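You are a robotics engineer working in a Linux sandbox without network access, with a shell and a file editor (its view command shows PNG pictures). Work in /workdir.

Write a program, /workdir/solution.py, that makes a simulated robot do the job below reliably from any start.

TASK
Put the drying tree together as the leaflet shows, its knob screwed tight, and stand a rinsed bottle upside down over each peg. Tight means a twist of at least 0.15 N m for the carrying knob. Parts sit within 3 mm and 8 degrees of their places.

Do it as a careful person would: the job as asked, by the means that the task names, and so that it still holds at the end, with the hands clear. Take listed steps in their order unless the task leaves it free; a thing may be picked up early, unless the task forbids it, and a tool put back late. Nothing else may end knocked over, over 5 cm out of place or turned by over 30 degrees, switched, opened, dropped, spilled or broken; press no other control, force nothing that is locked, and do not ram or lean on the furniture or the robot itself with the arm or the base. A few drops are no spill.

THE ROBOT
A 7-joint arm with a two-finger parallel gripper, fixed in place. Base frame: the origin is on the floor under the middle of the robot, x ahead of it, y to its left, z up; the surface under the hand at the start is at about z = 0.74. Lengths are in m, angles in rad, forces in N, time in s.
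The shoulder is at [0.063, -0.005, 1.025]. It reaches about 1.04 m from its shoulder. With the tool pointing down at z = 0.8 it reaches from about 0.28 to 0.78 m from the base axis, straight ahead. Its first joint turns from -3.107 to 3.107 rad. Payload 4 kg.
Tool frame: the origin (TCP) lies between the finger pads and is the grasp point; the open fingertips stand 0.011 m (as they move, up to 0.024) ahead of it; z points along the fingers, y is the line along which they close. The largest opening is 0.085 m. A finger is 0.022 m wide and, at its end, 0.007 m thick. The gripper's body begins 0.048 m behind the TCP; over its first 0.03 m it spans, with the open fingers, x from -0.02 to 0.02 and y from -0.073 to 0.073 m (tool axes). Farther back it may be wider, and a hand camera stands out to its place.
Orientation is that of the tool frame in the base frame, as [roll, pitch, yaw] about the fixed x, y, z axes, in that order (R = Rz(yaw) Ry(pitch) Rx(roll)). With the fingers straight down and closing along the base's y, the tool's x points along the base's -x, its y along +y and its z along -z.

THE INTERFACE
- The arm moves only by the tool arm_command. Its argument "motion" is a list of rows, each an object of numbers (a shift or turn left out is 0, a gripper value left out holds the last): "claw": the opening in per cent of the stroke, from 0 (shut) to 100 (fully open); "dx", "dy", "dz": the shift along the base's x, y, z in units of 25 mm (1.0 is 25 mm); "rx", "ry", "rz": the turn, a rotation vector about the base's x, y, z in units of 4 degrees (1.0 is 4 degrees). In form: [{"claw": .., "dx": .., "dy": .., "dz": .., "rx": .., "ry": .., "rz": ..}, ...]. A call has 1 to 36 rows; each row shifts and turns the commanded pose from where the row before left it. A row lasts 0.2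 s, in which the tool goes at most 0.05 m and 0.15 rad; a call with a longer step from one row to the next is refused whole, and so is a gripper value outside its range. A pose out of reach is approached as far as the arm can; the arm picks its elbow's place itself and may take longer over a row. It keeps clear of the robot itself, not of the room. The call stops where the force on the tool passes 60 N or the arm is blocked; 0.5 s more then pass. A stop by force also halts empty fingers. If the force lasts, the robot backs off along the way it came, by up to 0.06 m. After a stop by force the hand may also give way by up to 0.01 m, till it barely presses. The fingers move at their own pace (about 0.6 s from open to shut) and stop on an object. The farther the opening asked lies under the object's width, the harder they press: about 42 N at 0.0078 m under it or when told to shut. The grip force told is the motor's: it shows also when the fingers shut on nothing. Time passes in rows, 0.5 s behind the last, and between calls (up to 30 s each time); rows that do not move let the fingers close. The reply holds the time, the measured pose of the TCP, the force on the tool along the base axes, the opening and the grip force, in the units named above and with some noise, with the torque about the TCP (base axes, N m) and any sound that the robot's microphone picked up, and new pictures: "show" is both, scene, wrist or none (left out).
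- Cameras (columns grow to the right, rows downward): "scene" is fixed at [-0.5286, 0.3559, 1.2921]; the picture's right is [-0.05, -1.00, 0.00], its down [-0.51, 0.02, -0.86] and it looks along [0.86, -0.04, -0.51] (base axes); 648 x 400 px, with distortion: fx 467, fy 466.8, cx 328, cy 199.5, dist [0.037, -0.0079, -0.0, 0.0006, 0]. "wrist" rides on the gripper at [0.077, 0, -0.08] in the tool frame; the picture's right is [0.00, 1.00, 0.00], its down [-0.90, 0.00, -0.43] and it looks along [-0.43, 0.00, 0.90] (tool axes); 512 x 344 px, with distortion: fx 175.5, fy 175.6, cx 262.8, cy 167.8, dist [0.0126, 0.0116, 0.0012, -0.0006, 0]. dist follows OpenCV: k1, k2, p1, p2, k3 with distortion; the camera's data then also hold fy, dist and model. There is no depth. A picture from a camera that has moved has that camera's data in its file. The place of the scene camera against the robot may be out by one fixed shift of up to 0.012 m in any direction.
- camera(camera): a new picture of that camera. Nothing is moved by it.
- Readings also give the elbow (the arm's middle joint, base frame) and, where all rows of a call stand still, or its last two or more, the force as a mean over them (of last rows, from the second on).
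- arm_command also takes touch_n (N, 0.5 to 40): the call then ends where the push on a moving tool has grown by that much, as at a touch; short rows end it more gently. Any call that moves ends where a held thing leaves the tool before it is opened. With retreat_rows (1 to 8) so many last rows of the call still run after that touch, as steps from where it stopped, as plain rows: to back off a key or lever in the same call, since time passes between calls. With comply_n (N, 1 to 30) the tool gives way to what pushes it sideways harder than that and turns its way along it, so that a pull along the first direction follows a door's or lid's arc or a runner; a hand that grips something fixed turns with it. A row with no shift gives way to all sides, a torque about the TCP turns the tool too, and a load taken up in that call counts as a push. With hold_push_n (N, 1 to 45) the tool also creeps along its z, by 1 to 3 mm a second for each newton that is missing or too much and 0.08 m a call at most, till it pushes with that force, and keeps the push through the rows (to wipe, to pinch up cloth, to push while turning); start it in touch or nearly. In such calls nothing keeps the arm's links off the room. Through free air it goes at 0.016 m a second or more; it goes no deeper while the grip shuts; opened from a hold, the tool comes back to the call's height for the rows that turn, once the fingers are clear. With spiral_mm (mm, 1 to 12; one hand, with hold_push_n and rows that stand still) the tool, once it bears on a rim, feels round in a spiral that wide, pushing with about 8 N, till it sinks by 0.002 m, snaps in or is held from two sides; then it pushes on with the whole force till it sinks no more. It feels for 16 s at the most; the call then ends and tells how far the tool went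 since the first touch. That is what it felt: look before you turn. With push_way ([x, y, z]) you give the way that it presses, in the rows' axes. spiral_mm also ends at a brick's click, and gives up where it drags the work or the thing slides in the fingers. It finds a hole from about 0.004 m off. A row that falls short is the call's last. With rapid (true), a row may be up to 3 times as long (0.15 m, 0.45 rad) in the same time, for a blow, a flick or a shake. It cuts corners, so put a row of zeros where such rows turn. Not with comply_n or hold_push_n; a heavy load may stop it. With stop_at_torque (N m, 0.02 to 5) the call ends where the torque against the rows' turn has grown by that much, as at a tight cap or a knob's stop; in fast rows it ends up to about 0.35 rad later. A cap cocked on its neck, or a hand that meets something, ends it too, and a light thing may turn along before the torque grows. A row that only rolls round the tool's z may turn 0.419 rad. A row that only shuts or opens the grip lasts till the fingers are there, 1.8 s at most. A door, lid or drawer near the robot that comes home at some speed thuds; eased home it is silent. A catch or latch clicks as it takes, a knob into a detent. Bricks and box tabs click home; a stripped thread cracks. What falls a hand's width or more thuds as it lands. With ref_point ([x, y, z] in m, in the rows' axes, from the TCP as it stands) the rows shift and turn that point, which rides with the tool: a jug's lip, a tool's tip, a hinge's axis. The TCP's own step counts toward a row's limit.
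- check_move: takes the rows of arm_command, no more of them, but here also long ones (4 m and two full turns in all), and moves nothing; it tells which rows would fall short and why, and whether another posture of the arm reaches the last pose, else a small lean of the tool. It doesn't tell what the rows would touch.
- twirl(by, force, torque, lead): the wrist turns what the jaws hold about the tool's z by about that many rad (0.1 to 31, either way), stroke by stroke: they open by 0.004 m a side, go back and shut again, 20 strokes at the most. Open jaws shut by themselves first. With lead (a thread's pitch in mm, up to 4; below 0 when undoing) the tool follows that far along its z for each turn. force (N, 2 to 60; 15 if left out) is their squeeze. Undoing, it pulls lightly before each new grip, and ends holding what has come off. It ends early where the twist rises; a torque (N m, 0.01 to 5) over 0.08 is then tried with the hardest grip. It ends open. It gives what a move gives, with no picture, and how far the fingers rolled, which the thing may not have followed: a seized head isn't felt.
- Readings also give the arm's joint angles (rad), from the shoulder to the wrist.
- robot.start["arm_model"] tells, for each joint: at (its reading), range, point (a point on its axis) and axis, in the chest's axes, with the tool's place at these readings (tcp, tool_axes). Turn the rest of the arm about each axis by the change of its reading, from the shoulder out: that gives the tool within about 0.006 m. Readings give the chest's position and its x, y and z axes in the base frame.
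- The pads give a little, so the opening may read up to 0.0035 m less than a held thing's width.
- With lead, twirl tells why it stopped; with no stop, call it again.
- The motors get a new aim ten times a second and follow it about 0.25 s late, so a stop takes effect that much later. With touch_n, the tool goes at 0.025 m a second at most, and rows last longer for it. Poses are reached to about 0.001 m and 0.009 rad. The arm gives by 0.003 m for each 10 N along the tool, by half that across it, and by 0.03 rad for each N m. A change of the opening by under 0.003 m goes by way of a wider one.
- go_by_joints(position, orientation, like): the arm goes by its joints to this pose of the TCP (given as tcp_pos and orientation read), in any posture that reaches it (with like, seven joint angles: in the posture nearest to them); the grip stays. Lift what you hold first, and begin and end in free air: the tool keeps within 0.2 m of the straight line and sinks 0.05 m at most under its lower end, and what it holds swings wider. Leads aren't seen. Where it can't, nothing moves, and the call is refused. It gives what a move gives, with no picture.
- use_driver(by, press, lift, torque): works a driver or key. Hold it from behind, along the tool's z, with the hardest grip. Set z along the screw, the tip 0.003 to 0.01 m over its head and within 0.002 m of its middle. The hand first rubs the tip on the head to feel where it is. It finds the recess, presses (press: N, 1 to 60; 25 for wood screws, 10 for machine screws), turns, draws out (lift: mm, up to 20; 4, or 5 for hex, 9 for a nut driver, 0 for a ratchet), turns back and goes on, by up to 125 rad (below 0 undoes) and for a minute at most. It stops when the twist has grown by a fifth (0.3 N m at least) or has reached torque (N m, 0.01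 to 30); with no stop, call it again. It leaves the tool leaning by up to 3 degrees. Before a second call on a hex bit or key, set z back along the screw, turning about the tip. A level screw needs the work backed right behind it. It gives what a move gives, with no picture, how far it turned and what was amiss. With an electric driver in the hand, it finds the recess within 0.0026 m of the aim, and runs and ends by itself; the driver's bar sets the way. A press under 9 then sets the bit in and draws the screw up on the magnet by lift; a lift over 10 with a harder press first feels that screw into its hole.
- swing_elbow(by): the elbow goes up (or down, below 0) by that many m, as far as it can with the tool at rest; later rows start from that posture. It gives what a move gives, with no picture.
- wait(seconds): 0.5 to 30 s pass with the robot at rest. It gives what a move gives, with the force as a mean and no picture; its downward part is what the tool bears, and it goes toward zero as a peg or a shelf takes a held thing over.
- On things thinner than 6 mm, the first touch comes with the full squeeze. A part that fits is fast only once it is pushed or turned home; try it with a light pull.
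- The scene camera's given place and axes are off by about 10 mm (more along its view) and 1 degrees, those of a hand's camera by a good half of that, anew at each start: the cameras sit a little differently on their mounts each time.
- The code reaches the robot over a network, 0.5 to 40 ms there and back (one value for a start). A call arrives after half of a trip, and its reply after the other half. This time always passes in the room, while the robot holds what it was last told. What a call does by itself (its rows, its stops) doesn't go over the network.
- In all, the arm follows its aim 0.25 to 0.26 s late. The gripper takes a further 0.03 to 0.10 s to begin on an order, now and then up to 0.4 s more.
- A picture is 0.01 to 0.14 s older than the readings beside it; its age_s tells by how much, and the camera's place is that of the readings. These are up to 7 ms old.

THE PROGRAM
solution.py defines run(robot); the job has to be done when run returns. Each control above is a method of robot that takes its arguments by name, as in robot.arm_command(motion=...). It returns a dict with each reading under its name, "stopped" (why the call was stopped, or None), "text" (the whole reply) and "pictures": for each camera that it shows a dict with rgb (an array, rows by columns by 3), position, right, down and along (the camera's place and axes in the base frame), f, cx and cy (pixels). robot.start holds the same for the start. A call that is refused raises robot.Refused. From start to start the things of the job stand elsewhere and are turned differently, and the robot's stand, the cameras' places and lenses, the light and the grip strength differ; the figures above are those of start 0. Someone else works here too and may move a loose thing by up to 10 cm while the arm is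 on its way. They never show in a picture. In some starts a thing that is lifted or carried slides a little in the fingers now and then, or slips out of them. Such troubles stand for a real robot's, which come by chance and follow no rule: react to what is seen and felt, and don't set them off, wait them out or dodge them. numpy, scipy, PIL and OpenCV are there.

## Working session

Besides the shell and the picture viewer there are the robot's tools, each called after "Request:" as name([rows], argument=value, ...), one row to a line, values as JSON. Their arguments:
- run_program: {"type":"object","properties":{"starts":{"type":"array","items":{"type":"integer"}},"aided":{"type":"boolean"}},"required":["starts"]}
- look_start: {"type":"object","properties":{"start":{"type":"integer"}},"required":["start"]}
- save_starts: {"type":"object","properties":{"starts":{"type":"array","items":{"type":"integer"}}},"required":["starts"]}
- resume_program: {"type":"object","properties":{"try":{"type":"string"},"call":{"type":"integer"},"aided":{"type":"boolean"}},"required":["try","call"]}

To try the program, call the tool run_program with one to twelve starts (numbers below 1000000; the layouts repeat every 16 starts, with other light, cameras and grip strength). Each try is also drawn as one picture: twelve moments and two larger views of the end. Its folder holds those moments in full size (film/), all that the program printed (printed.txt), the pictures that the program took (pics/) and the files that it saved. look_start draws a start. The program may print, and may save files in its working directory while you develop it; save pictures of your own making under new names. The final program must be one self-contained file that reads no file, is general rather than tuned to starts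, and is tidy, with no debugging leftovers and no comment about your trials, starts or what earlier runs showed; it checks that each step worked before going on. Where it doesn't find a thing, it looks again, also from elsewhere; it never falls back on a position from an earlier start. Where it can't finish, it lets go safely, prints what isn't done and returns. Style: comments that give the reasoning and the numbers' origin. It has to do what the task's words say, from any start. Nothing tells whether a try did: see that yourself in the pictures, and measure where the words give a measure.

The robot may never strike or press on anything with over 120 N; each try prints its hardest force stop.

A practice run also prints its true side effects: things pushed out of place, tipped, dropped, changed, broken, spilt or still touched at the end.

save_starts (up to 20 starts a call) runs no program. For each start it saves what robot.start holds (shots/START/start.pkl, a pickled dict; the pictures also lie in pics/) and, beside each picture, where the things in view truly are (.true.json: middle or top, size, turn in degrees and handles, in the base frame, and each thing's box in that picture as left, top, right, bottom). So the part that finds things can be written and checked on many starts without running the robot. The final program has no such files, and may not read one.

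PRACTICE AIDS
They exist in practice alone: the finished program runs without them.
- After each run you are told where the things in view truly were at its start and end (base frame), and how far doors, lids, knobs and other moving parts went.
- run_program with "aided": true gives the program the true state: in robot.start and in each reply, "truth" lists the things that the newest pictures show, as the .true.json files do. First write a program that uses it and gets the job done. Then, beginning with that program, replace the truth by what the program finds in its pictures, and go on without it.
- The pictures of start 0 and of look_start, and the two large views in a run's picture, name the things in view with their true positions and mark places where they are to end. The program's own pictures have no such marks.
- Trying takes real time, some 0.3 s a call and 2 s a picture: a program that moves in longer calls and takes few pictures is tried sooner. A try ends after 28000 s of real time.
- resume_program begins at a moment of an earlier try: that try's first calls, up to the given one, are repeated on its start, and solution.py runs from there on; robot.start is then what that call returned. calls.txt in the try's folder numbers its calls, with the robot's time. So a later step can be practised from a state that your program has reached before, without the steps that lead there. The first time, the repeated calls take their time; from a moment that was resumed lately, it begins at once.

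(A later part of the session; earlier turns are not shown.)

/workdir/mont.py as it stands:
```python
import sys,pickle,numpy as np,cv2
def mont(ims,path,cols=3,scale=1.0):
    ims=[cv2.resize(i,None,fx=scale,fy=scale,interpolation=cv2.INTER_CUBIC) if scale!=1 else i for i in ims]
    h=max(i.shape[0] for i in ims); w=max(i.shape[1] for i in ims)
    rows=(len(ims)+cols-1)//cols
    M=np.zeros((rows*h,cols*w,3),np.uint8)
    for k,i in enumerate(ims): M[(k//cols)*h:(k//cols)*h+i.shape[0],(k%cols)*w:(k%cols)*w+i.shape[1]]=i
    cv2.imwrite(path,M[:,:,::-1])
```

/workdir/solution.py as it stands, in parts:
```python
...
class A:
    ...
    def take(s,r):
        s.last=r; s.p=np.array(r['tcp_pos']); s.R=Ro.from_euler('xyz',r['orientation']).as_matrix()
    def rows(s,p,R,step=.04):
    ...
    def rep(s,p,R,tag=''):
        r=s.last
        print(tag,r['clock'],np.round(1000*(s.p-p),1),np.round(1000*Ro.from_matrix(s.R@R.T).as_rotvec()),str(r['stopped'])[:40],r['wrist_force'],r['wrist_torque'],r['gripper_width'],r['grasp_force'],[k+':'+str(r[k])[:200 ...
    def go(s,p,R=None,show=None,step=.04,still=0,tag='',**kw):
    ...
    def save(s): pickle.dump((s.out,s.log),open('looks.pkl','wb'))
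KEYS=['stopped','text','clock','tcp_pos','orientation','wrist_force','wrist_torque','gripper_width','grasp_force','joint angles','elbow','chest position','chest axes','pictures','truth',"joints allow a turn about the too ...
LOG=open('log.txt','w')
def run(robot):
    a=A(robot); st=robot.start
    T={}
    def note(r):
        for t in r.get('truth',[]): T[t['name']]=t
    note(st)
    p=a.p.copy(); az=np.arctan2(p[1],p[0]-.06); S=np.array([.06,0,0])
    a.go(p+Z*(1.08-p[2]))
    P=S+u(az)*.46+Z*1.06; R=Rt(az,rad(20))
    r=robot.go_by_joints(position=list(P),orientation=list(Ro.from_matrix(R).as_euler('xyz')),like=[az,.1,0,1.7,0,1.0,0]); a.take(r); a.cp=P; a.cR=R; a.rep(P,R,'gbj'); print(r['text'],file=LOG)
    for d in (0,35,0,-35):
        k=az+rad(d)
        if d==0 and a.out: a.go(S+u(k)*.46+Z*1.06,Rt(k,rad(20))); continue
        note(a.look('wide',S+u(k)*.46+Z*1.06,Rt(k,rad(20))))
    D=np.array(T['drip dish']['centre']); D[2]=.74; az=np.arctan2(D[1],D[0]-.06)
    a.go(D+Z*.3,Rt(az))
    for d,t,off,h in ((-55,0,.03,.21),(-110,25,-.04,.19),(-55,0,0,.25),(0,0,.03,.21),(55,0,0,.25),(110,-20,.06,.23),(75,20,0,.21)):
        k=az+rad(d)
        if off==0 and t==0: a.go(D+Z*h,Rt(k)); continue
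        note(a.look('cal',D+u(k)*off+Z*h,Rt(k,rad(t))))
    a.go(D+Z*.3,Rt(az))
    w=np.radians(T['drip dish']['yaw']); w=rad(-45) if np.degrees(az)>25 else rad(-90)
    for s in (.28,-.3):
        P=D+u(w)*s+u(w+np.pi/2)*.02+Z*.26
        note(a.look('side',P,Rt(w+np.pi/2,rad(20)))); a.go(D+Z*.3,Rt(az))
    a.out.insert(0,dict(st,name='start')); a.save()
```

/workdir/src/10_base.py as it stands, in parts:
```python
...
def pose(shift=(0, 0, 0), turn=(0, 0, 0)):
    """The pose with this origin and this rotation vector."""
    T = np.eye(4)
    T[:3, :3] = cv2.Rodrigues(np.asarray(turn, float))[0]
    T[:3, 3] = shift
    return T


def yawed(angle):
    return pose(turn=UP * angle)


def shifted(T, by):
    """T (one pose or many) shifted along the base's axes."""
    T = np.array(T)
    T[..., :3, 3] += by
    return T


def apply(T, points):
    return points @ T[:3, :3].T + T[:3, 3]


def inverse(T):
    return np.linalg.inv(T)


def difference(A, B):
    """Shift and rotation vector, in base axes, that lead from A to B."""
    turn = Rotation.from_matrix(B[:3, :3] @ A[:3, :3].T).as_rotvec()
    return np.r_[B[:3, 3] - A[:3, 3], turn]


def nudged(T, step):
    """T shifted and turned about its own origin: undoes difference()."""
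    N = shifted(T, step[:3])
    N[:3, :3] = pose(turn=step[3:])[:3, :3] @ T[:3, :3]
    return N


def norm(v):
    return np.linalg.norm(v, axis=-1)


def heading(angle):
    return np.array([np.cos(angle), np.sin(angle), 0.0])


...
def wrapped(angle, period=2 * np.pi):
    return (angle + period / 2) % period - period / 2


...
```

View /workdir/v/m1.png

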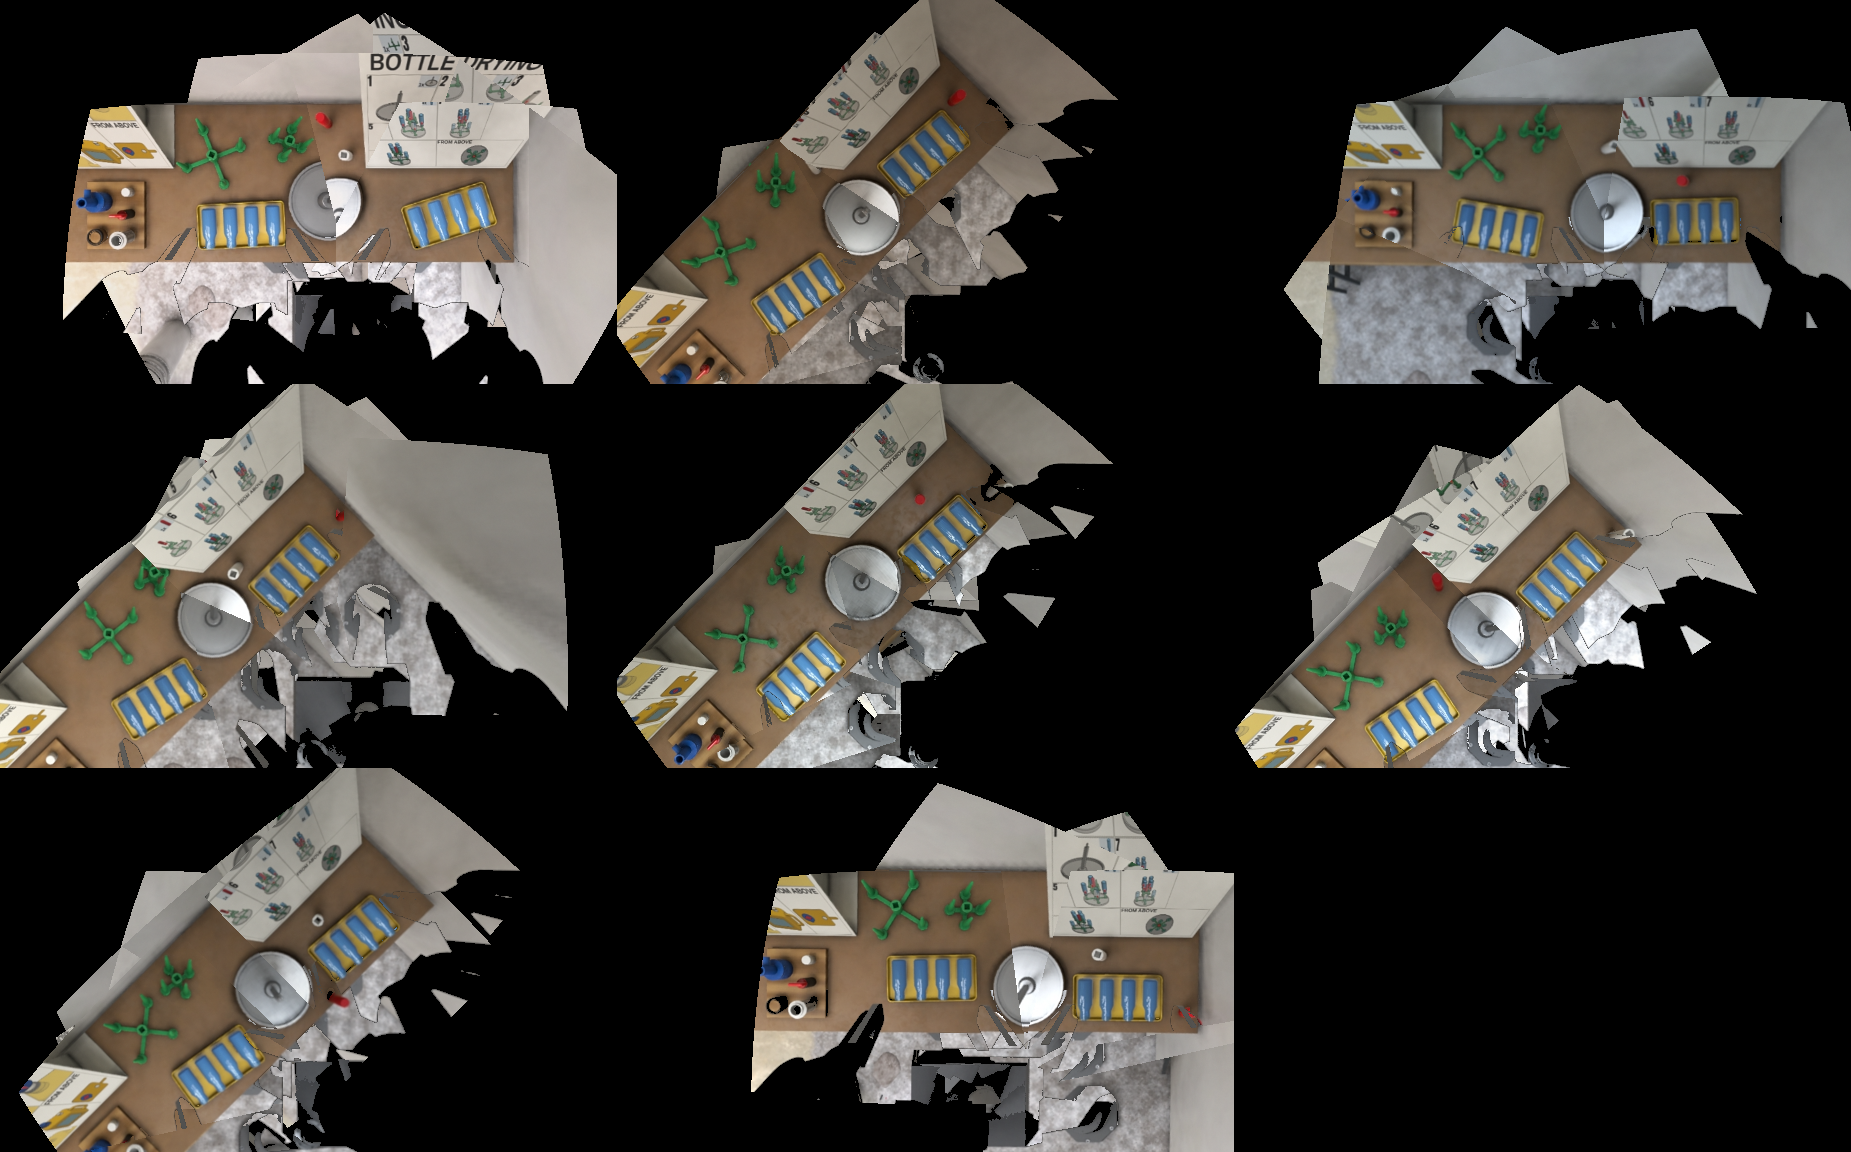

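View /workdir/v/m2.png

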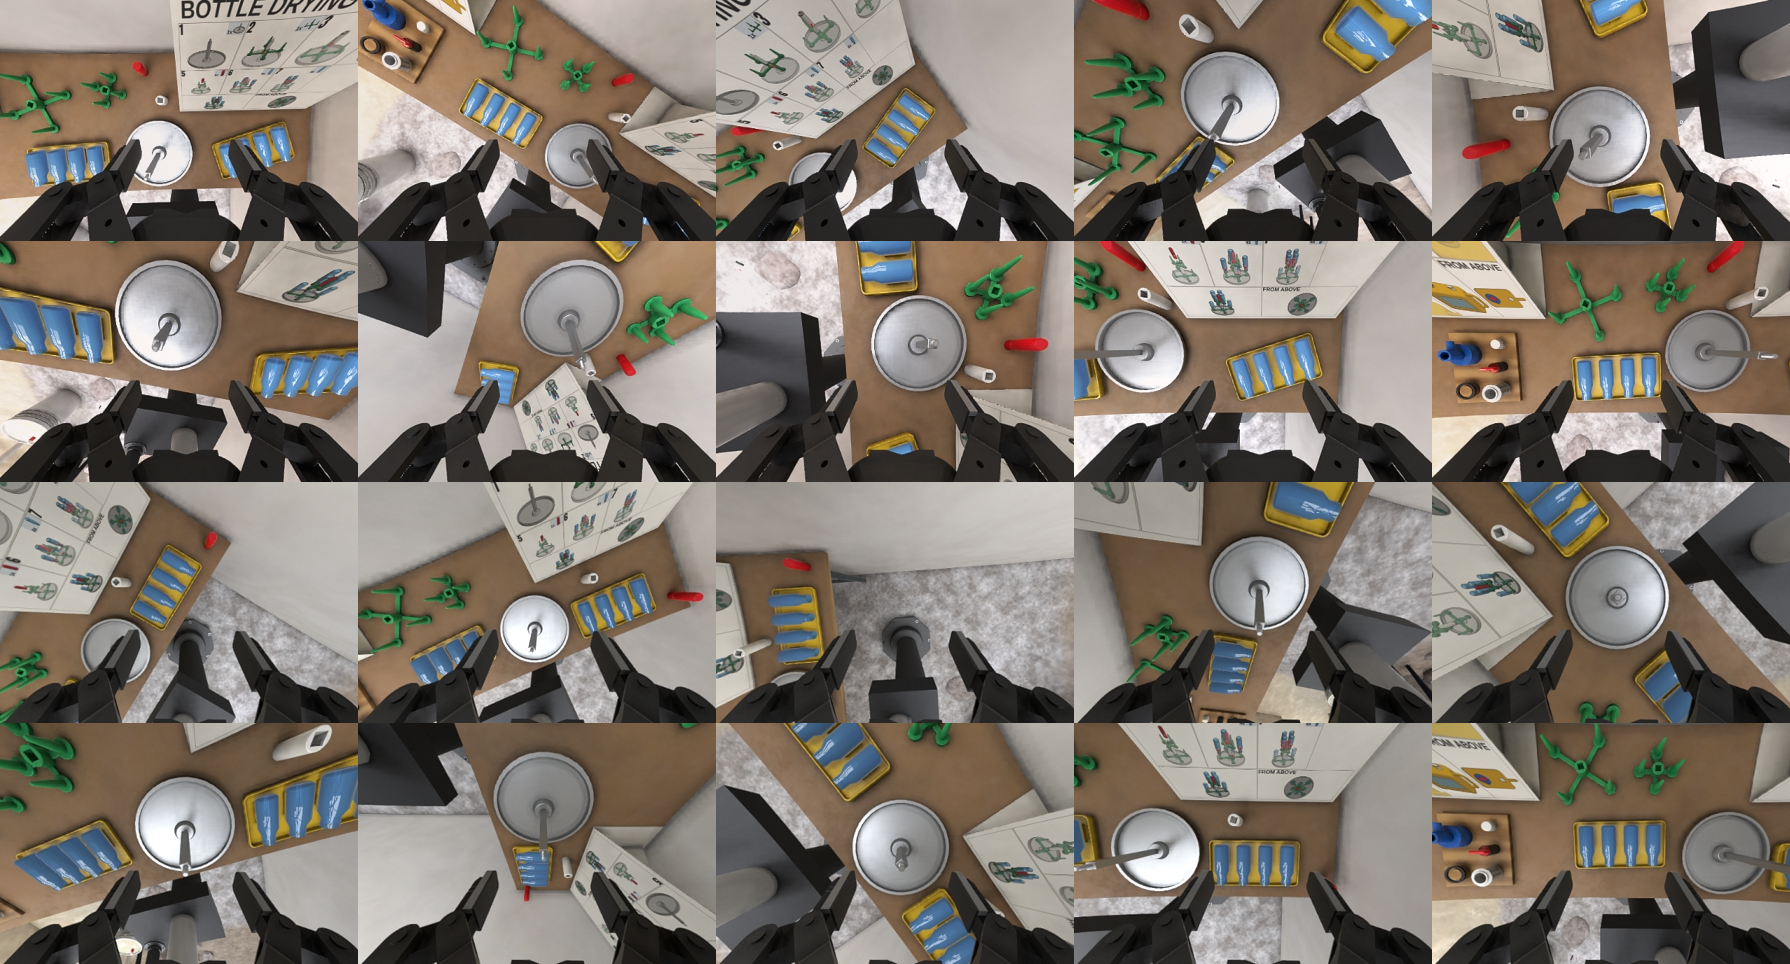

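```bash
cd /workdir; cat > src/20_shapes.py <<'EOF'

# --------------------------------------------------------------------------
# The parts. Their sizes were measured in close-up pictures. A part's origin
# is the middle of its underside as it stands in the finished tree, z is up,
# and x is square to its square bore.
# --------------------------------------------------------------------------

COLLAR_TOP = 0.022  # the large star rests here
POST_TOP = 0.146  # end of the square post
STUD_TOP = 0.162  # end of the threaded stud
POST_HALF, BORE_HALF = 0.0068, 0.0075  # so a bore has 0.7 mm of play each way
DISC_TOP, PEG_TOP = 0.007, 0.062  # a bottle stands on the disc round a peg

# A convex piece: its corners, and a cylinder (ends a and b, radius r) that
# stands for it in collision checks.
Solid = namedtuple("Solid", "points paint a b r")
# A line on a part that is seen when all of its faces (normals) are.
Crease = namedtuple("Crease", "points paint faces")
# grips: points on vertical, round stretches of that width for the fingers.
# turns: in how many ways it fits round its own axis (0: any).
# rests: the ways it can lie on the bench, as (lean, height of its origin,
# heights of level cuts that show its footprint).
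Shape = namedtuple("Shape", "name paint solids creases grips width turns rests")


def circle(radius, z, at=(0, 0)):
    a = np.linspace(0, 2 * np.pi, 64 if radius > 0.05 else 24, endpoint=False)
    return np.c_[at[0] + radius * np.cos(a), at[1] + radius * np.sin(a), a * 0 + z]


def square(half, z):
    return np.array([[half, half, z], [-half, half, z], [-half, -half, z], [half, -half, z]])


def turned(paint, profile, at=(0, 0)):
    """A piece turned about a vertical axis; profile lists (radius, z)."""
    points = np.concatenate([circle(r, z, at) for r, z in profile])
    return Solid(points, paint, (*at, profile[0][1]), (*at, profile[-1][1]),
                 max(r for r, _ in profile))


def loop(points, paint, face=UP):
    return Crease(np.r_[points, points[:1]], paint, [face])


def star_shape(name, reach, hub_height, first_arm):
    solids = [turned("green", [(0.015, 0), (0.015, hub_height - 0.0005)])]
    grips = []
    for angle in first_arm + np.arange(4) * 90 * DEG:
        x, y, _ = reach * heading(angle)
        bar = np.array(list(itertools.product((0, reach), (-0.006, 0.006), (0.001, 0.0065))))
        solids += [
            Solid(apply(yawed(angle), bar), "green", (0, 0, 0.002), (x, y, 0.002), 0.0065),
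            turned("green", [(0.0155, 0.002), (0.0155, DISC_TOP)], (x, y)),
            turned("green", [(0.0075, DISC_TOP), (0.007, 0.031), (0.0055, 0.043)], (x, y)),
            turned("green", [(0.0055, 0.043), (0.0033, 0.0595), (0.002, PEG_TOP)], (x, y)),
        ]
        # A star is held by the foot of a peg. Held by the hub, the palm would
        # meet the post long before the large star is down.
        grips.append((x, y, 0.026))
    bore = [loop(square(BORE_HALF, hub_height), "dark")]
    return Shape(name, "green", solids, bore, grips, 0.015, 4, [(0, 0, [0.004])])


def dish_shape():
    foot, top = square(POST_HALF, COLLAR_TOP), square(POST_HALF, POST_TOP)
    solids = [
        turned("grey", [(0.110, 0), (0.115, 0.018)]),
        turned("steel", [(0.026, 0.007), (0.020, COLLAR_TOP - 0.001)]),
        Solid(np.r_[foot, top], "steel", (0, 0, COLLAR_TOP), (0, 0, POST_TOP), 0.0096),
        turned("steel", [(0.0037, POST_TOP), (0.0037, STUD_TOP - 0.002)]),
    ]
    creases = []
    for k in range(4):
        face, next_face = heading(k * 90 * DEG), heading((k + 1) * 90 * DEG)
        creases.append(Crease(np.array([foot[k], top[k]]), "steel", [face, next_face]))
        creases.append(Crease(np.array([top[k - 1], top[k]]), "steel", [face, UP]))
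    return Shape("drip dish", "grey", solids, creases, [], 0, 4, [(0, 0, [0.014])])


DISH = dish_shape()
# The leaflet's view from above has the small star's pegs between those of the
# large one; the bores are set so that this follows by itself.
LARGE_STAR = star_shape("large peg star", 0.086, 0.030, 45 * DEG)
SMALL_STAR = star_shape("small peg star", 0.044, 0.025, 0.0)
SLEEVE = Shape(
    "spacer sleeve", "white", [turned("white", [(0.014, 0.0005), (0.014, 0.0695)])],
    [loop(square(BORE_HALF, 0.07), "dark"), loop(square(BORE_HALF, 0), "dark", -UP)],
    [(0, 0, 0.058)], 0.028, 4,
    [(0, 0, [0.004, 0.035, 0.066]), (90 * DEG, 0.014, [0.014])])
KNOB = Shape(
    "carrying knob", "red",
    [turned("red", [(0.013, 0), (0.013, 0.064), (0.011, 0.0685)])], [],
    [(0, 0, 0.057)], 0.026, 0,
    [(0, 0, [0.004, 0.035, 0.064]), (90 * DEG, 0.013, [0.013])])
# A bottle's origin is its mouth. Lying in a tray, its axis is 23.5 mm up.
BOTTLE = Shape(
    "bottle", "blue",
    [turned("blue", [(0.0135, 0), (0.0135, 0.0225)]),
     turned("blue", [(0.0135, 0.0225), (0.020, 0.0385), (0.020, 0.106), (0.0163, 0.110)])], [],
    [(0, 0, 0.088)], 0.040, 0,
    [(90 * DEG, 0.0235, [0.0235]), (0, 0, [0.042, 0.07, 0.10]),
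     (180 * DEG, 0.110, [0.008, 0.04, 0.068])])

# The leaflet's steps 2 to 5, each with the height at which the part ends:
# the collar, plus the 30 mm hub, the 70 mm sleeve and the 25 mm hub in turn.
STACK = [(LARGE_STAR, COLLAR_TOP), (SLEEVE, 0.052), (SMALL_STAR, 0.122), (KNOB, 0.147)]


class Thing:
    """One part in the room, and the pose T at which it was last seen."""

    def __init__(self, shape, T):
        self.shape, self.T = shape, T
        self.mounted = False

    def middle(self):
        first, last = self.shape.solids[0], self.shape.solids[-1]
        return apply(self.T, np.array([0, 0, (first.a[2] + last.b[2]) / 2]))


# --------------------------------------------------------------------------
# The hand, in tool axes: from the task's figures and a side view of it.
# --------------------------------------------------------------------------

STROKE = 0.085


def fingertip(width):
    """How far the tips stand ahead of the TCP. They swing on 57 mm links,
    from 11 mm when open to about 24 mm when shut."""
    return np.sqrt(0.057 ** 2 - (width / 2 - 0.005) ** 2) - 0.033


def hand_links(width):
    """Bars in the y-z plane: (one end, other end, half thickness, half width)."""
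    h, tip = width / 2, fingertip(width)
    inner, outer = (h + 0.007, tip - 0.045), (h + 0.023, tip - 0.043)
    knuckle = (0.054 + 0.22 * h, -0.052 - 0.35 * h)
    finger = [
        ((h + 0.0035, tip - 0.0035), (h + 0.0035, tip - 0.036), 0.0035, 0.011),
        ((h + 0.008, tip - 0.016), (h + 0.009, tip - 0.040), 0.004, 0.008),
        (inner, outer, 0.007, 0.0135),
        (outer, knuckle, 0.007, 0.0135),
        (knuckle, (0.034, -0.080), 0.007, 0.007),
        (inner, (0.013, -0.075), 0.007, 0.0195),
    ]
    other = [((-a[0], a[1]), (-b[0], b[1]), t, w) for a, b, t, w in finger]
    body = [((-0.026, -0.063), (0.026, -0.063), 0.015, 0.020),
            ((-0.020, -0.095), (0.020, -0.095), 0.018, 0.037)]
    return finger + other + body


def hand_boxes(width):
    """The corners of each link."""
    boxes = []
    for a, b, t, w in hand_links(width):
        a, b = np.array(a), np.array(b)
        e = t * (b - a) / norm(b - a)
        n = np.array([-e[1], e[0]])
        boxes.append(np.array([(x, *(end + side * n)) for x in (-w, w)
                               for end in (a - e, b + e) for side in (-1, 1)]))
    return boxes


def hand_balls(width):
    """Balls (x, y, z, radius) that fill the hand and the wrist."""
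    balls = []
    for a, b, t, w in hand_links(width):
        steps = int(np.ceil(norm(np.subtract(b, a)) / (2.2 * t))) + 1
        for y, z in np.linspace(a, b, steps):
            for x in np.linspace(t - w, w - t, int(np.ceil(w / t - 0.3))):
                balls.append((x, y, z, 1.15 * t))
    balls += [(0, 0, z, 0.041) for z in np.arange(-0.12, -0.27, -0.028)]
    balls += [(0, 0, -0.31, 0.062)]  # wrist joint
    balls += [(0.083, 0, -0.09, 0.024), (0.055, 0, -0.10, 0.012)]  # camera on its stalk
    balls += [(0.056, y, -0.135, 0.022) for y in (-0.028, 0, 0.028)]  # housing above it
    balls += [(-0.046, 0, z, 0.017) for z in (-0.078, -0.10)]  # plug at the back
    return np.array(balls)


def part_balls(shape):
    """Balls that fill a part, in its own axes."""
    balls = []
    for solid in shape.solids:
        a, b = np.array(solid.a), np.array(solid.b)
        inset = min(0.5, 0.8 * solid.r / norm(b - a))
        for s in np.linspace(inset, 1 - inset, int(norm(b - a) / (1.5 * solid.r)) + 1):
            balls.append((*(a + s * (b - a)), solid.r))
    return np.array(balls)

EOF
cat > src/30_eye.py <<'EOF'

# --------------------------------------------------------------------------
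# Seeing. Everything is measured with the hand camera, by laying the outline
# of a part's model over the edges in one or more pictures.
# --------------------------------------------------------------------------

# Weights of red, green and blue in which a paint is brighter than what lies
# round it. Bare steel mirrors the room, so its edges may go either way.
CONTRAST = {"green": (-1, 1, 0), "blue": (-1, 0, 1), "red": (1, -1, 0), "grey": (-0.7, 0, 1),
            "white": (-0.3, 0, 1), "dark": (0, -1, 0), "steel": (0, 1, 0)}
# Edge points lie 2 px apart and are good to about 0.3 px, but neighbours err
# alike. This figure weighs them against what is known beforehand.
EDGE_NOISE = 1.2
FREE = 1.0  # spread of a coordinate that is not known beforehand

# Points on an outline (base axes), the outward normals there (picture axes)
# and the paint of each.
Outline = namedtuple("Outline", "points normals paints")


def tool_pose(reply):
    T = pose(reply["tcp_pos"])
    T[:3, :3] = Rotation.from_euler("xyz", reply["orientation"]).as_matrix()
    return T


def fill(image, corners, value):
    """Paint the convex hull of these picture points."""
    hull = cv2.convexHull(np.round(np.clip(corners, -4000, 4000) * 8).astype(np.int32))
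    cv2.fillConvexPoly(image, hull, value, cv2.LINE_8, 3)


def pick(image, q, outside=0):
    """The pixels of an image at picture points q."""
    col, row = np.round(np.clip(q, -1, 10000)).astype(int).T
    inside = (col >= 0) & (col < image.shape[1]) & (row >= 0) & (row < image.shape[0])
    values = np.full(len(q), outside, image.dtype)
    values[inside] = image[row[inside], col[inside]]
    return values


def white_gains(rgb):
    """Gains that take out the colour cast; walls, floor and paper are grey."""
    pixels = rgb.reshape(-1, 3).astype(float) + 1
    top, low = pixels.max(1), pixels.min(1)
    grey = pixels[(top < 1.25 * low) & (low > 70) & (top < 245)]
    if len(grey) < 2000:
        return np.ones(3)
    return 1 / np.median(grey / grey.mean(1, keepdims=True), axis=0)


class View:
    """One picture of the hand camera, freed of distortion and colour cast."""

    def __init__(self, reply, eye):
        picture = reply["pictures"]["wrist"]
        self.eye, self.tool, self.width = eye, tool_pose(reply), reply["gripper_width"]
        self.given = pose(picture["position"])
        self.given[:3, :3] = np.array([picture[k] for k in ("right", "down", "along")]).T
        self.f = np.array([picture["f"], picture.get("fy", picture["f"])])
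        self.centre = np.array([picture["cx"], picture["cy"]])
        K = np.eye(3)
        K[[0, 1], [0, 1]], K[:2, 2] = self.f, self.centre
        rows, cols = picture["rgb"].shape[:2]
        x, y = cv2.initUndistortRectifyMap(K, np.array(picture.get("dist", np.zeros(5))), None,
                                           K, (cols, rows), cv2.CV_32FC1)
        rgb = (picture["rgb"] * eye.gains).astype(np.float32)
        self.rgb = cv2.remap(rgb, x, y, cv2.INTER_CUBIC, borderMode=cv2.BORDER_REPLICATE)
        self.framed = (x > 3) & (x < cols - 4) & (y > 3) & (y < rows - 4)
        r, g, b = np.moveaxis(np.maximum(cv2.GaussianBlur(self.rgb, (0, 0), 0.7), 0) + 4, 2, 0)
        pale = (r < 1.22 * b) & (b < 1.22 * r) & (abs(2 * g - r - b) < 0.25 * g) & (g > 55)
        # Ratios of the channels, so that light and shade matter little.
        self.masks = {
            "green": (g > 1.25 * r) & (g > 1.08 * b) & (g > 22),
            "blue": (b > 1.3 * r) & (b > 1.08 * g) & (b > 45),
            "red": (r > 1.9 * g) & (r > 1.7 * b) & (r > 35),
            "grey": pale, "white": pale,
            "wood": (r > 1.13 * g) & (r < 1.6 * g) & (g > 1.08 * b) & (g < 1.7 * b) & (r > 45),
        }
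        self.place()

    def place(self):
        """Apply the camera's mounting error, and mask what the hand hides."""
        self.camera = self.given @ self.eye.mount
        self.origin = self.camera[:3, 3]
        hand = np.zeros(self.framed.shape, np.uint8)
        for box in hand_boxes(self.width):
            fill(hand, self.project(apply(self.tool, box))[0], 1)
        # Until the mount is known, the hand may be some 15 px from there.
        margin = 5 if self.eye.calibrated else 31
        self.open = self.framed & (cv2.dilate(hand, np.ones((margin, margin))) == 0)

    def project(self, points):
        """Picture points and depths. Points behind the lens fall far outside."""
        local = (points - self.origin) @ self.camera[:3, :3]
        depth = local[..., 2]
        return local[..., :2] / np.maximum(depth, 1e-3)[..., None] * self.f + self.centre, depth

    def cut(self, paint, xs, ys, height):
        """A paint's mask as seen on a level plane, and where that is in view."""
        grid = np.stack(np.broadcast_arrays(xs[None], ys[:, None], TABLE + height), -1)
        q = np.clip(self.project(grid)[0], -9, 9999).astype(np.float32)
        seen = cv2.remap(self.open.astype(np.uint8), q, None, cv2.INTER_NEAREST) > 0
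        return cv2.remap(self.masks[paint].astype(np.float32), q, None, cv2.INTER_LINEAR), seen

    def cover(self, thing, others):
        """Per pixel, how near another thing comes that could hide this one.
        Against the same paint no edge shows, so that counts as hiding too."""
        pieces = []
        for other in others:
            for solid in other.shape.solids if other is not thing else ():
                q, depth = self.project(apply(other.T, solid.points))
                if solid.paint != "grey" and depth.min() > 0.01:
                    pieces.append((0.0 if solid.paint == thing.shape.paint else depth.min(), q))
        nearest = np.full(self.open.shape, 9.0, np.float32)
        for depth, q in sorted(pieces, key=lambda piece: -piece[0]):
            fill(nearest, q, float(depth))
        return cv2.erode(nearest, np.ones((5, 5)))

    def outline(self, thing, cover, creases=True):
        """The points of a thing's outline that this picture should show."""
        lines, own = [], {}
        for solid in thing.shape.solids:
            points = apply(thing.T, solid.points)
            q, depth = self.project(points)
            if depth.min() > 0.01 and (creases or solid.paint != "steel"):
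                fill(own.setdefault(solid.paint, np.zeros(cover.shape, np.uint8)), q, 1)
                hull = cv2.convexHull(q.astype(np.float32), returnPoints=False)[:, 0]
                lines.append((points[np.r_[hull, hull[0]]], solid.paint, True))
        for crease in thing.shape.creases if creases else ():
            points = apply(thing.T, crease.points)
            sight = self.origin - points.mean(0)
            facing = np.array(crease.faces) @ thing.T[:3, :3].T @ sight / norm(sight)
            if facing.min() > 0.25 and self.project(points)[1].min() > 0.01:
                lines.append((points, crease.paint, False))
        found = [(np.zeros((0, 3)), np.zeros((0, 2)), np.zeros(0, str))]
        for points, paint, is_hull in lines:
            q = self.project(points)[0]
            sides = np.diff(q, axis=0)
            lengths = norm(sides) + 1e-9
            ends = np.r_[0, np.cumsum(lengths)]
            along = np.arange(1, min(ends[-1], 4000), 2.0)
            k = np.searchsorted(ends, along) - 1
            part = (along - ends[k]) / lengths[k]
            samples = points[k] + part[:, None] * (points[k + 1] - points[k])
            normals = sides[k, ::-1] * (1, -1) / lengths[k, None]
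            at, depth = self.project(samples)
            normals[np.sum(normals * (at - q[:-1].mean(0)), 1) < -0.1] *= -1
            keep = pick(self.open, at) & (pick(cover, at) > depth)
            if is_hull:
                keep &= pick(own[paint], at + 2 * normals) == 0
            else:  # corners are rounded by the blur
                keep &= np.minimum(part, 1 - part) * lengths[k] > 1.5
            found.append((samples[keep], normals[keep], np.full(keep.sum(), paint)))
        return Outline(*map(np.concatenate, zip(*found)))

    def edges(self, outline, reach):
        """How far along its normal each point's edge lies (px; NaN: none)."""
        step = 0.25 if reach < 5 else 0.5
        offsets = np.arange(-reach - 2, reach + 2.01, step)
        at = self.project(outline.points)[0]
        probes = at[:, None] + offsets[None, :, None] * outline.normals[:, None]
        fall = np.zeros(probes.shape[:2])
        for paint in set(outline.paints):
            rows = outline.paints == paint
            profile = map_coordinates(self.rgb @ np.float32(CONTRAST[paint]),
                                      [probes[rows, :, 1], probes[rows, :, 0]],
                                      order=1, mode="nearest")
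            slope = -gaussian_filter1d(profile, 2.5, axis=1, order=1) / step
            fall[rows] = abs(slope) if paint == "steel" else slope
        before, here, after = fall[:, :-2], fall[:, 1:-1], fall[:, 2:]
        inner = offsets[1:-1]
        # The steepest fall wins, a near one sooner than a far one. Grain
        # alone stays under about 3 grey levels per pixel.
        peak = (here >= before) & (here >= after) & (here > 4) & (abs(inner) <= reach)
        best = np.argmax(peak * here * np.exp(-0.5 * (inner / reach) ** 2), axis=1)
        rows = np.arange(len(best))
        a, b, c = before[rows, best], here[rows, best], after[rows, best]
        fine = 0.5 * (a - c) / np.minimum(a - 2 * b + c, -1e-6)
        return np.where(peak[rows, best], inner[best] + step * np.clip(fine, -1, 1), np.nan)

    def slopes(self, outline):
        """Change of each point's place along its normal (px) per m of shift."""
        at, depth = self.project(outline.points)
        n = outline.normals
        local = np.c_[n * self.f, -np.sum(n * (at - self.centre), 1)] / depth[:, None]
        return local @ self.camera[:3, :3].T

    def match(self, thing, others):
        """How many outline points are in view, and the share of them that
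        have an edge within 1.3 px with the right paint inside it."""
        line = self.outline(thing, self.cover(thing, others), creases=False)
        if len(line.points) == 0:
            return 0, 0.0
        inside = self.project(line.points)[0] - 1.5 * line.normals
        painted = pick(self.masks[thing.shape.paint], inside)
        return len(inside), float(np.mean(painted & (abs(self.edges(line, 3)) < 1.3)))


def footprint(shape, T, cell):
    """A template of a part's outline from above: positive inside, negative in
    a 9 mm band round it, so that a perfect match scores 1."""
    pieces = [apply(T, solid.points)[:, :2] / cell for solid in shape.solids]
    half = int(abs(np.concatenate(pieces)).max() + 0.012 / cell)
    inside = np.zeros((2 * half + 1, 2 * half + 1), np.uint8)
    for piece in pieces:
        fill(inside, piece + half, 1)
    distance = cv2.distanceTransform(1 - inside, cv2.DIST_L2, 3) * cell
    band = (distance > 0.003) & (distance <= 0.012)
    return np.float32(inside / inside.sum() - band / band.sum())


class Eye:
    """The hand camera, with what is known of its error."""

    def __init__(self, first_picture):
        self.gains = white_gains(first_picture)
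        self.mount = np.eye(4)  # true camera pose in the given one
        self.calibrated = False

    def fit(self, sightings, others, reaches=(6, 4, 2, 2), mount=False, creases=True):
        """Move things until their outlines lie on the pictures' edges.

        sightings lists (thing, views, spread), where spread says how well the
        present pose is known: six figures, shift and turn in base axes, or a
        6 x 6 covariance. With mount, the camera's mounting error is fitted too.
        Edges are sought within fewer and fewer pixels, as reaches lists."""
        views = {view for _, seen_in, _ in sightings for view in seen_in}
        priors = [thing.T for thing, _, _ in sightings]
        covers = {(thing, view): view.cover(thing, others)
                  for thing, seen_in, _ in sightings for view in seen_in}
        size = 6 * len(sightings) + 6
        for reach in reaches:
            stiffness, pull = np.zeros((size, size)), np.zeros(size)
            rows, misses = [], []
            for i, (thing, seen_in, spread) in enumerate(sightings):
                block = slice(6 * i, 6 * i + 6)
                known = inverse(spread if np.ndim(spread) == 2 else np.diag(np.square(spread)))
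                pull[block] = known @ difference(thing.T, priors[i])
                stiffness[block, block] = known
                if thing.shape.turns == 0 or not creases and thing.shape.paint != "green":
                    spin = np.r_[0, 0, 0, thing.T[:3, 2]]  # shows in no outline
                    stiffness[block, block] += 1e7 * np.outer(spin, spin)
                for view in seen_in:
                    line = view.outline(thing, covers[thing, view], creases)
                    miss = view.edges(line, reach)
                    g = view.slopes(line)
                    J = np.zeros((len(g), size))
                    J[:, block] = np.c_[g, np.cross(line.points - thing.T[:3, 3], g)]
                    if mount:
                        axes = view.camera[:3, :3]
                        J[:, -6:] = -np.c_[g @ axes, np.cross(line.points - view.origin, g) @ axes]
                    rows.append(J[~np.isnan(miss)])
                    misses.append(miss[~np.isnan(miss)])
            # The task puts the mounting error at some 6 mm and 0.6 degrees.
            known = np.diag(np.repeat([0.008, 0.012], 3) ** -2.0)
            stiffness[-6:, -6:] = known
            pull[-6:] = known @ difference(self.mount, np.eye(4))
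            J, miss = np.concatenate(rows), np.concatenate(misses)
            step = np.zeros(size)
            for _ in range(5):  # reweighting, so that stray edges count little
                weight = 1 / (1 + ((miss - J @ step) / (reach / 4)) ** 2) / EDGE_NOISE ** 2
                step = np.linalg.solve(stiffness + J.T @ (J * weight[:, None]),
                                       pull + J.T @ (weight * miss))
            for i, (thing, _, _) in enumerate(sightings):
                thing.T = nudged(thing.T, step[6 * i:6 * i + 6])
            if mount:
                self.mount = self.mount @ pose(step[-6:-3], step[-3:])
                for view in views:
                    view.place()

    def fit_turn(self, thing, views, others):
        """Find how a round part's square post or bore is turned: try the whole
        quarter turn and take the angle at which most lines meet an edge."""
        covers = [view.cover(thing, others) for view in views]
        start, best = thing.T, (-1.0, thing.T)
        for angle in np.arange(-45, 45, 5) * DEG:
            thing.T = start @ yawed(angle)
            score = 0.0
            for view, cover in zip(views, covers):
                miss = view.edges(view.outline(thing, cover), 2)
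                score += np.nansum(np.exp(-(miss / 0.8) ** 2)) - 0.5 * len(miss)
            best = max(best, (score + 1e6, thing.T), key=lambda entry: entry[0])
        thing.T = best[1]

    @staticmethod
    def guesses(shape, view, rests):
        """Rough poses (score, pose) of such parts in one picture, from their
        footprints in level cuts. Beyond 55 degrees from straight down the
        cuts are too smeared."""
        cell = 0.006 if shape is DISH else 0.003
        span = 1.43 * (view.origin[2] - TABLE)
        xs, ys = (np.arange(c - span, c + span, cell) for c in view.origin[:2])
        found = []
        for tilt, height, cuts in rests:
            masks, seen = zip(*(view.cut(shape.paint, xs, ys, z) for z in cuts))
            # What is not in view counts neither for nor much against.
            image = np.float32(np.where(np.all(seen, 0), np.min(masks, 0), 0.35))
            if image.max() < 0.9:
                continue
            lying = 0 < tilt < np.pi
            period = 360 if lying else 90 if shape.paint == "green" else 1
            poses, best, which = [], np.zeros_like(image), np.zeros(image.shape, int)
            for angle in np.arange(0, period, 10 if lying else 5) * DEG:
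                T = yawed(angle) @ pose(UP * height, (0, tilt, 0))
                poses.append(shifted(T, -Thing(shape, T).middle() * (1, 1, 0)))
                score = cv2.filter2D(image, -1, footprint(shape, poses[-1], cell),
                                     borderType=cv2.BORDER_REPLICATE)
                which[score > best] = len(poses) - 1
                best = np.maximum(best, score)
            tops = (best > 0.42) & (best == cv2.dilate(best, np.ones((9, 9))))
            for row, col in np.argwhere(tops):
                found.append((best[row, col],
                              shifted(poses[which[row, col]], (xs[col], ys[row], TABLE))))
        return sorted(found, key=lambda guess: -guess[0])

EOF
cat > build.py <<'EOF'
import glob,sys
s=''.join(open(f).read() for f in sorted(glob.glob('/workdir/src/[0-8]*.py')))
s=s.rstrip('\n')+'\n'
open('/workdir/core.py','w').write(s)
if len(sys.argv)>1:
    open('/workdir/solution.py','w').write(s+(open('/workdir/src/'+sys.argv[1]).read() if sys.argv[1]!='final' else ''))
EOF
cat > dv.py <<'EOF'
from core import *
from mont import mont
import pickle,time
np.set_printoptions(precision=2,suppress=True,linewidth=170)
NAMES={'drip dish':DISH,'large peg star':LARGE_STAR,'small peg star':SMALL_STAR,'spacer sleeve':SLEEVE,'carrying knob':KNOB,'rinsed bottle':BOTTLE}
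def truth_things(tr):
    out=[]
    for t in tr:
        sh=NAMES.get(t['name'])
        if not sh: continue
        c=np.array(t['centre'])
        if sh is BOTTLE and t['tilt']>45:
            T=pose((c[0],c[1],.7635),UP*(t['yaw']+90)*DEG)@pose(turn=(0,np.pi/2,0))@pose((0,0,-.055))
        else: T=pose((c[0],c[1],t['foot_top_z'][0]),UP*t['yaw']*DEG)
        out.append(Thing(sh,T))
    return out
def draw(view,things,k=2,hand=True):
    im=cv2.resize(np.clip(view.rgb,0,255).astype(np.uint8),None,fx=k,fy=k,interpolation=cv2.INTER_CUBIC).copy()
    if hand:
        cs,_=cv2.findContours(cv2.resize(view.open.astype(np.uint8),None,fx=k,fy=k),cv2.RETR_LIST,cv2.CHAIN_APPROX_SIMPLE); cv2.drawContours(im,cs,-1,(255,255,0),1)
    for t in things:
        l=view.outline(t,view.cover(t,things))
        if not len(l.points): continue
        e=view.edges(l,3)
        for q,m in zip(view.project(l.points)[0],e):
            cv2.circle(im,tuple(((q+.5)*k*8-4).astype(int)),6,(255,0,255) if abs(m)<1.3 else (255,0,0),-1,cv2.LINE_AA,3)
    return im
EOF
python3 build.py; cat > t1.py <<'EOF'
from dv import *
import sys
ims=[]
for s in (2,4,5,6,7,10,12,15):
    o,log=pickle.load(open(f'runs/007_start{s}/looks.pkl','rb'))
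    eye=Eye(o[0]['pictures']['wrist']['rgb']); V=[View(x,eye) for x in o]
    tr={}
    for x in o[4:]:
        for t in x['truth']: tr[t['name'],tuple(t['centre'])]=t
    TT=truth_things(tr.values()); D=[t for t in TT if t.shape is DISH][0]
    t0=time.time()
    G=[eye.guesses(DISH,v,DISH.rests) for v in V]
    print(s,eye.gains,'dish guesses',' '.join('%.2f/%.0f%s'%(g[0][0],1000*norm(g[0][1][:2,3]-D.T[:2,3]),'(%.2f)'%g[1][0] if len(g)>1 else '') if g else '-' for g in G))
    cal=V[4:9]; d=Thing(DISH,pose(np.median([g[0][1][:3,3] for g in G[4:9] if g],axis=0)))
    FL=[1,1,1e-4,1e-4,1e-4,1]
    eye.fit([(d,cal,FL)],[d],(14,10,6,4,3),mount=True,creases=False)
    eye.calibrated=True; [v.place() for v in V]
    m1=difference(np.eye(4),eye.mount)*1000
    eye.fit_turn(d,cal,[d]); eye.fit([(d,cal,FL)],[d],(4,3,2,2),mount=True)
    m2=difference(np.eye(4),eye.mount)*1000; [v.place() for v in V]
    print('  ',m1,m2,'err',difference(D.T,d.T)[:2]*1000,'%.1f'%(wrapped(difference(D.T,d.T)[5],np.pi/2)/DEG),[round(v.match(d,[d])[1],2) for v in cal],'%.1fs'%(time.time()-t0))
    L=[d]+[t for t in TT if t.shape is not DISH]; T0=[t.T for t in L]
    eye.fit([(t,V[4:],FL) for t in L],L,(3,2,2),mount=True)
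    print('  ',difference(np.eye(4),eye.mount)*1000,'rms',np.sqrt(np.mean([difference(a,t.T)[:2]**2 for a,t in zip(T0[1:],L[1:])]))*1000,'dish',difference(D.T,d.T)[:2]*1000,'%.1f'%(wrapped(difference(D.T,d.T)[5],np.pi/2)/DEG))
    if s in (7,15): ims+=[draw(V[5],L),draw(V[7],L)]
mont(ims,'v/m1.png',2,.9)
EOF
python3 t1.py
```

```text
2 [0.97 1.   1.03] dish guesses 0.93/69 0.65/65 0.53/61 - 0.91/3 0.79/3 0.94/5 0.91/1 0.92/3 0.93/2 0.82/1
   [-1.43  3.39 -4.16  1.23  1.48 -0.62] [-0.87  3.04 -4.09  0.39 -0.13 -0.18] err [-0.59 -0.41] -2.0 [1.0, 1.0, 1.0, 0.97, 1.0] 1.2s
   [-0.27  3.05 -4.13  0.31 -1.91 -0.3 ] rms 0.6277410682640077 dish [-0.55 -0.45] -0.7
4 [0.97 0.99 1.03] dish guesses 0.73/4 0.62/7 - 0.96/4 0.91/4(0.48) 0.86/7(0.54) 0.93/4 0.90/8 0.84/4(0.50) 0.71/5 0.77/7
   [-3.63 -3.67 -2.97 -8.79 -1.37 -0.31] [ -3.25  -5.13  -2.86 -12.77  -2.61   0.5 ] err [ 0.34 -0.2 ] 4.1 [0.99, 1.0, 0.99, 0.97, 1.0] 1.4s
   [ -3.07  -4.12  -2.68 -10.    -3.24   0.98] rms 0.5896605137702691 dish [ 0.34 -0.13] 3.5
5 [1.03 0.99 0.98] dish guesses 0.93/6 - - 0.60/5 0.85/6 0.89/2 0.84/2 0.93/3 0.84/3 0.74/2 0.75/5
   [-1.85  0.31 -2.31  1.01  1.   -6.08] [-1.12 -1.34 -2.26 -3.77 -1.23 -6.19] err [ 0.02 -0.08] 2.5 [0.98, 1.0, 0.99, 0.97, 1.0] 1.4s
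   [-0.8  -0.78 -2.7  -2.12 -2.34 -7.04] rms 0.6308500597979847 dish [ 0.04 -0.05] 2.8
6 [0.98 0.99 1.04] dish guesses 0.66/13 0.81/2 0.94/5 - 0.80/4(0.46) 0.83/5(0.47) 0.80/8 0.85/7 0.80/4(0.44) 0.73/3 0.74/7
   [-1.59 -5.99 -0.83 -3.95  0.17 -4.08] [-0.72 -7.42 -0.71 -8.04 -2.43 -4.32] err [ 0.63 -0.87] 12.4 [0.98, 1.0, 0.99, 0.97, 1.0] 1.5s
   [-0.27 -7.17 -0.92 -7.2  -3.72 -5.4 ] rms 0.6851423037503989 dish [ 0.63 -0.86] 7.6
7 [0.99 0.99 1.02] dish guesses 0.59/11 0.65/14 - 0.92/7 0.89/10(0.47) 0.86/10(0.51) 0.91/7 0.89/8 0.86/10(0.51) 0.74/8 0.78/9
   [-0.94  4.52 -9.08 -9.57  4.32 -2.18] [ -0.65   4.25  -9.05 -10.35   3.37  -1.38] err [-0.36 -0.2 ] 3.1 [1.0, 1.0, 1.0, 0.97, 1.0] 1.1s
   [ 0.36  5.   -8.28 -7.23 -0.47  3.  ] rms 5.435753605635012 dish [-0.37 -0.25] 2.1
10 [0.99 0.99 1.02] dish guesses 0.92/6 0.80/6 - 0.51/8 0.93/3(0.53) 0.86/4 0.93/3 0.92/2 0.86/3(0.44) 0.71/4 0.76/2(0.43)
   [ 1.04  2.24 -3.7  -2.28  0.54 -4.25] [ 1.93  1.49 -3.56 -4.16 -2.03 -4.57] err [-0.32 -0.26] 3.1 [0.98, 1.0, 0.99, 0.97, 1.0] 1.1s
   [ 2.89  2.84 -3.38 -0.31 -5.94  0.26] rms 0.7318592611857613 dish [-0.33 -0.16] 1.6
12 [1.   1.   1.01] dish guesses 0.59/12 0.43/257 - 0.94/6 0.92/11(0.53) 0.85/9(0.49) 0.92/6 0.92/8 0.84/5 0.71/17 0.78/6
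   [-5.34  2.55 -7.89  3.45 -7.79 -8.97] [-4.7   1.04 -7.83 -0.82 -9.71 -8.98] err [-0.67  0.06] 1.6 [0.98, 1.0, 0.98, 0.97, 1.0] 1.3s
   [ -4.54   1.42  -8.01   0.37 -10.44  -5.1 ] rms 0.7748457333824676 dish [-0.72  0.21] 1.5
15 [0.98 1.   1.03] dish guesses 0.65/9 - 0.74/7 - 0.76/7(0.48) 0.80/2 0.75/5 0.79/3 0.76/2 0.69/9 0.72/12
   [ -3.05  -4.12   3.18  -5.68   2.99 -13.79] [ -3.21  -5.28   3.25  -9.09   3.54 -13.67] err [ 0.07 -0.45] 0.1 [0.98, 1.0, 0.98, 0.98, 1.0] 1.5s
   [ -3.    -4.08   3.05  -5.33   2.89 -13.95] rms 0.5858001052973666 dish [ 0.04 -0.4 ] 0.1
```

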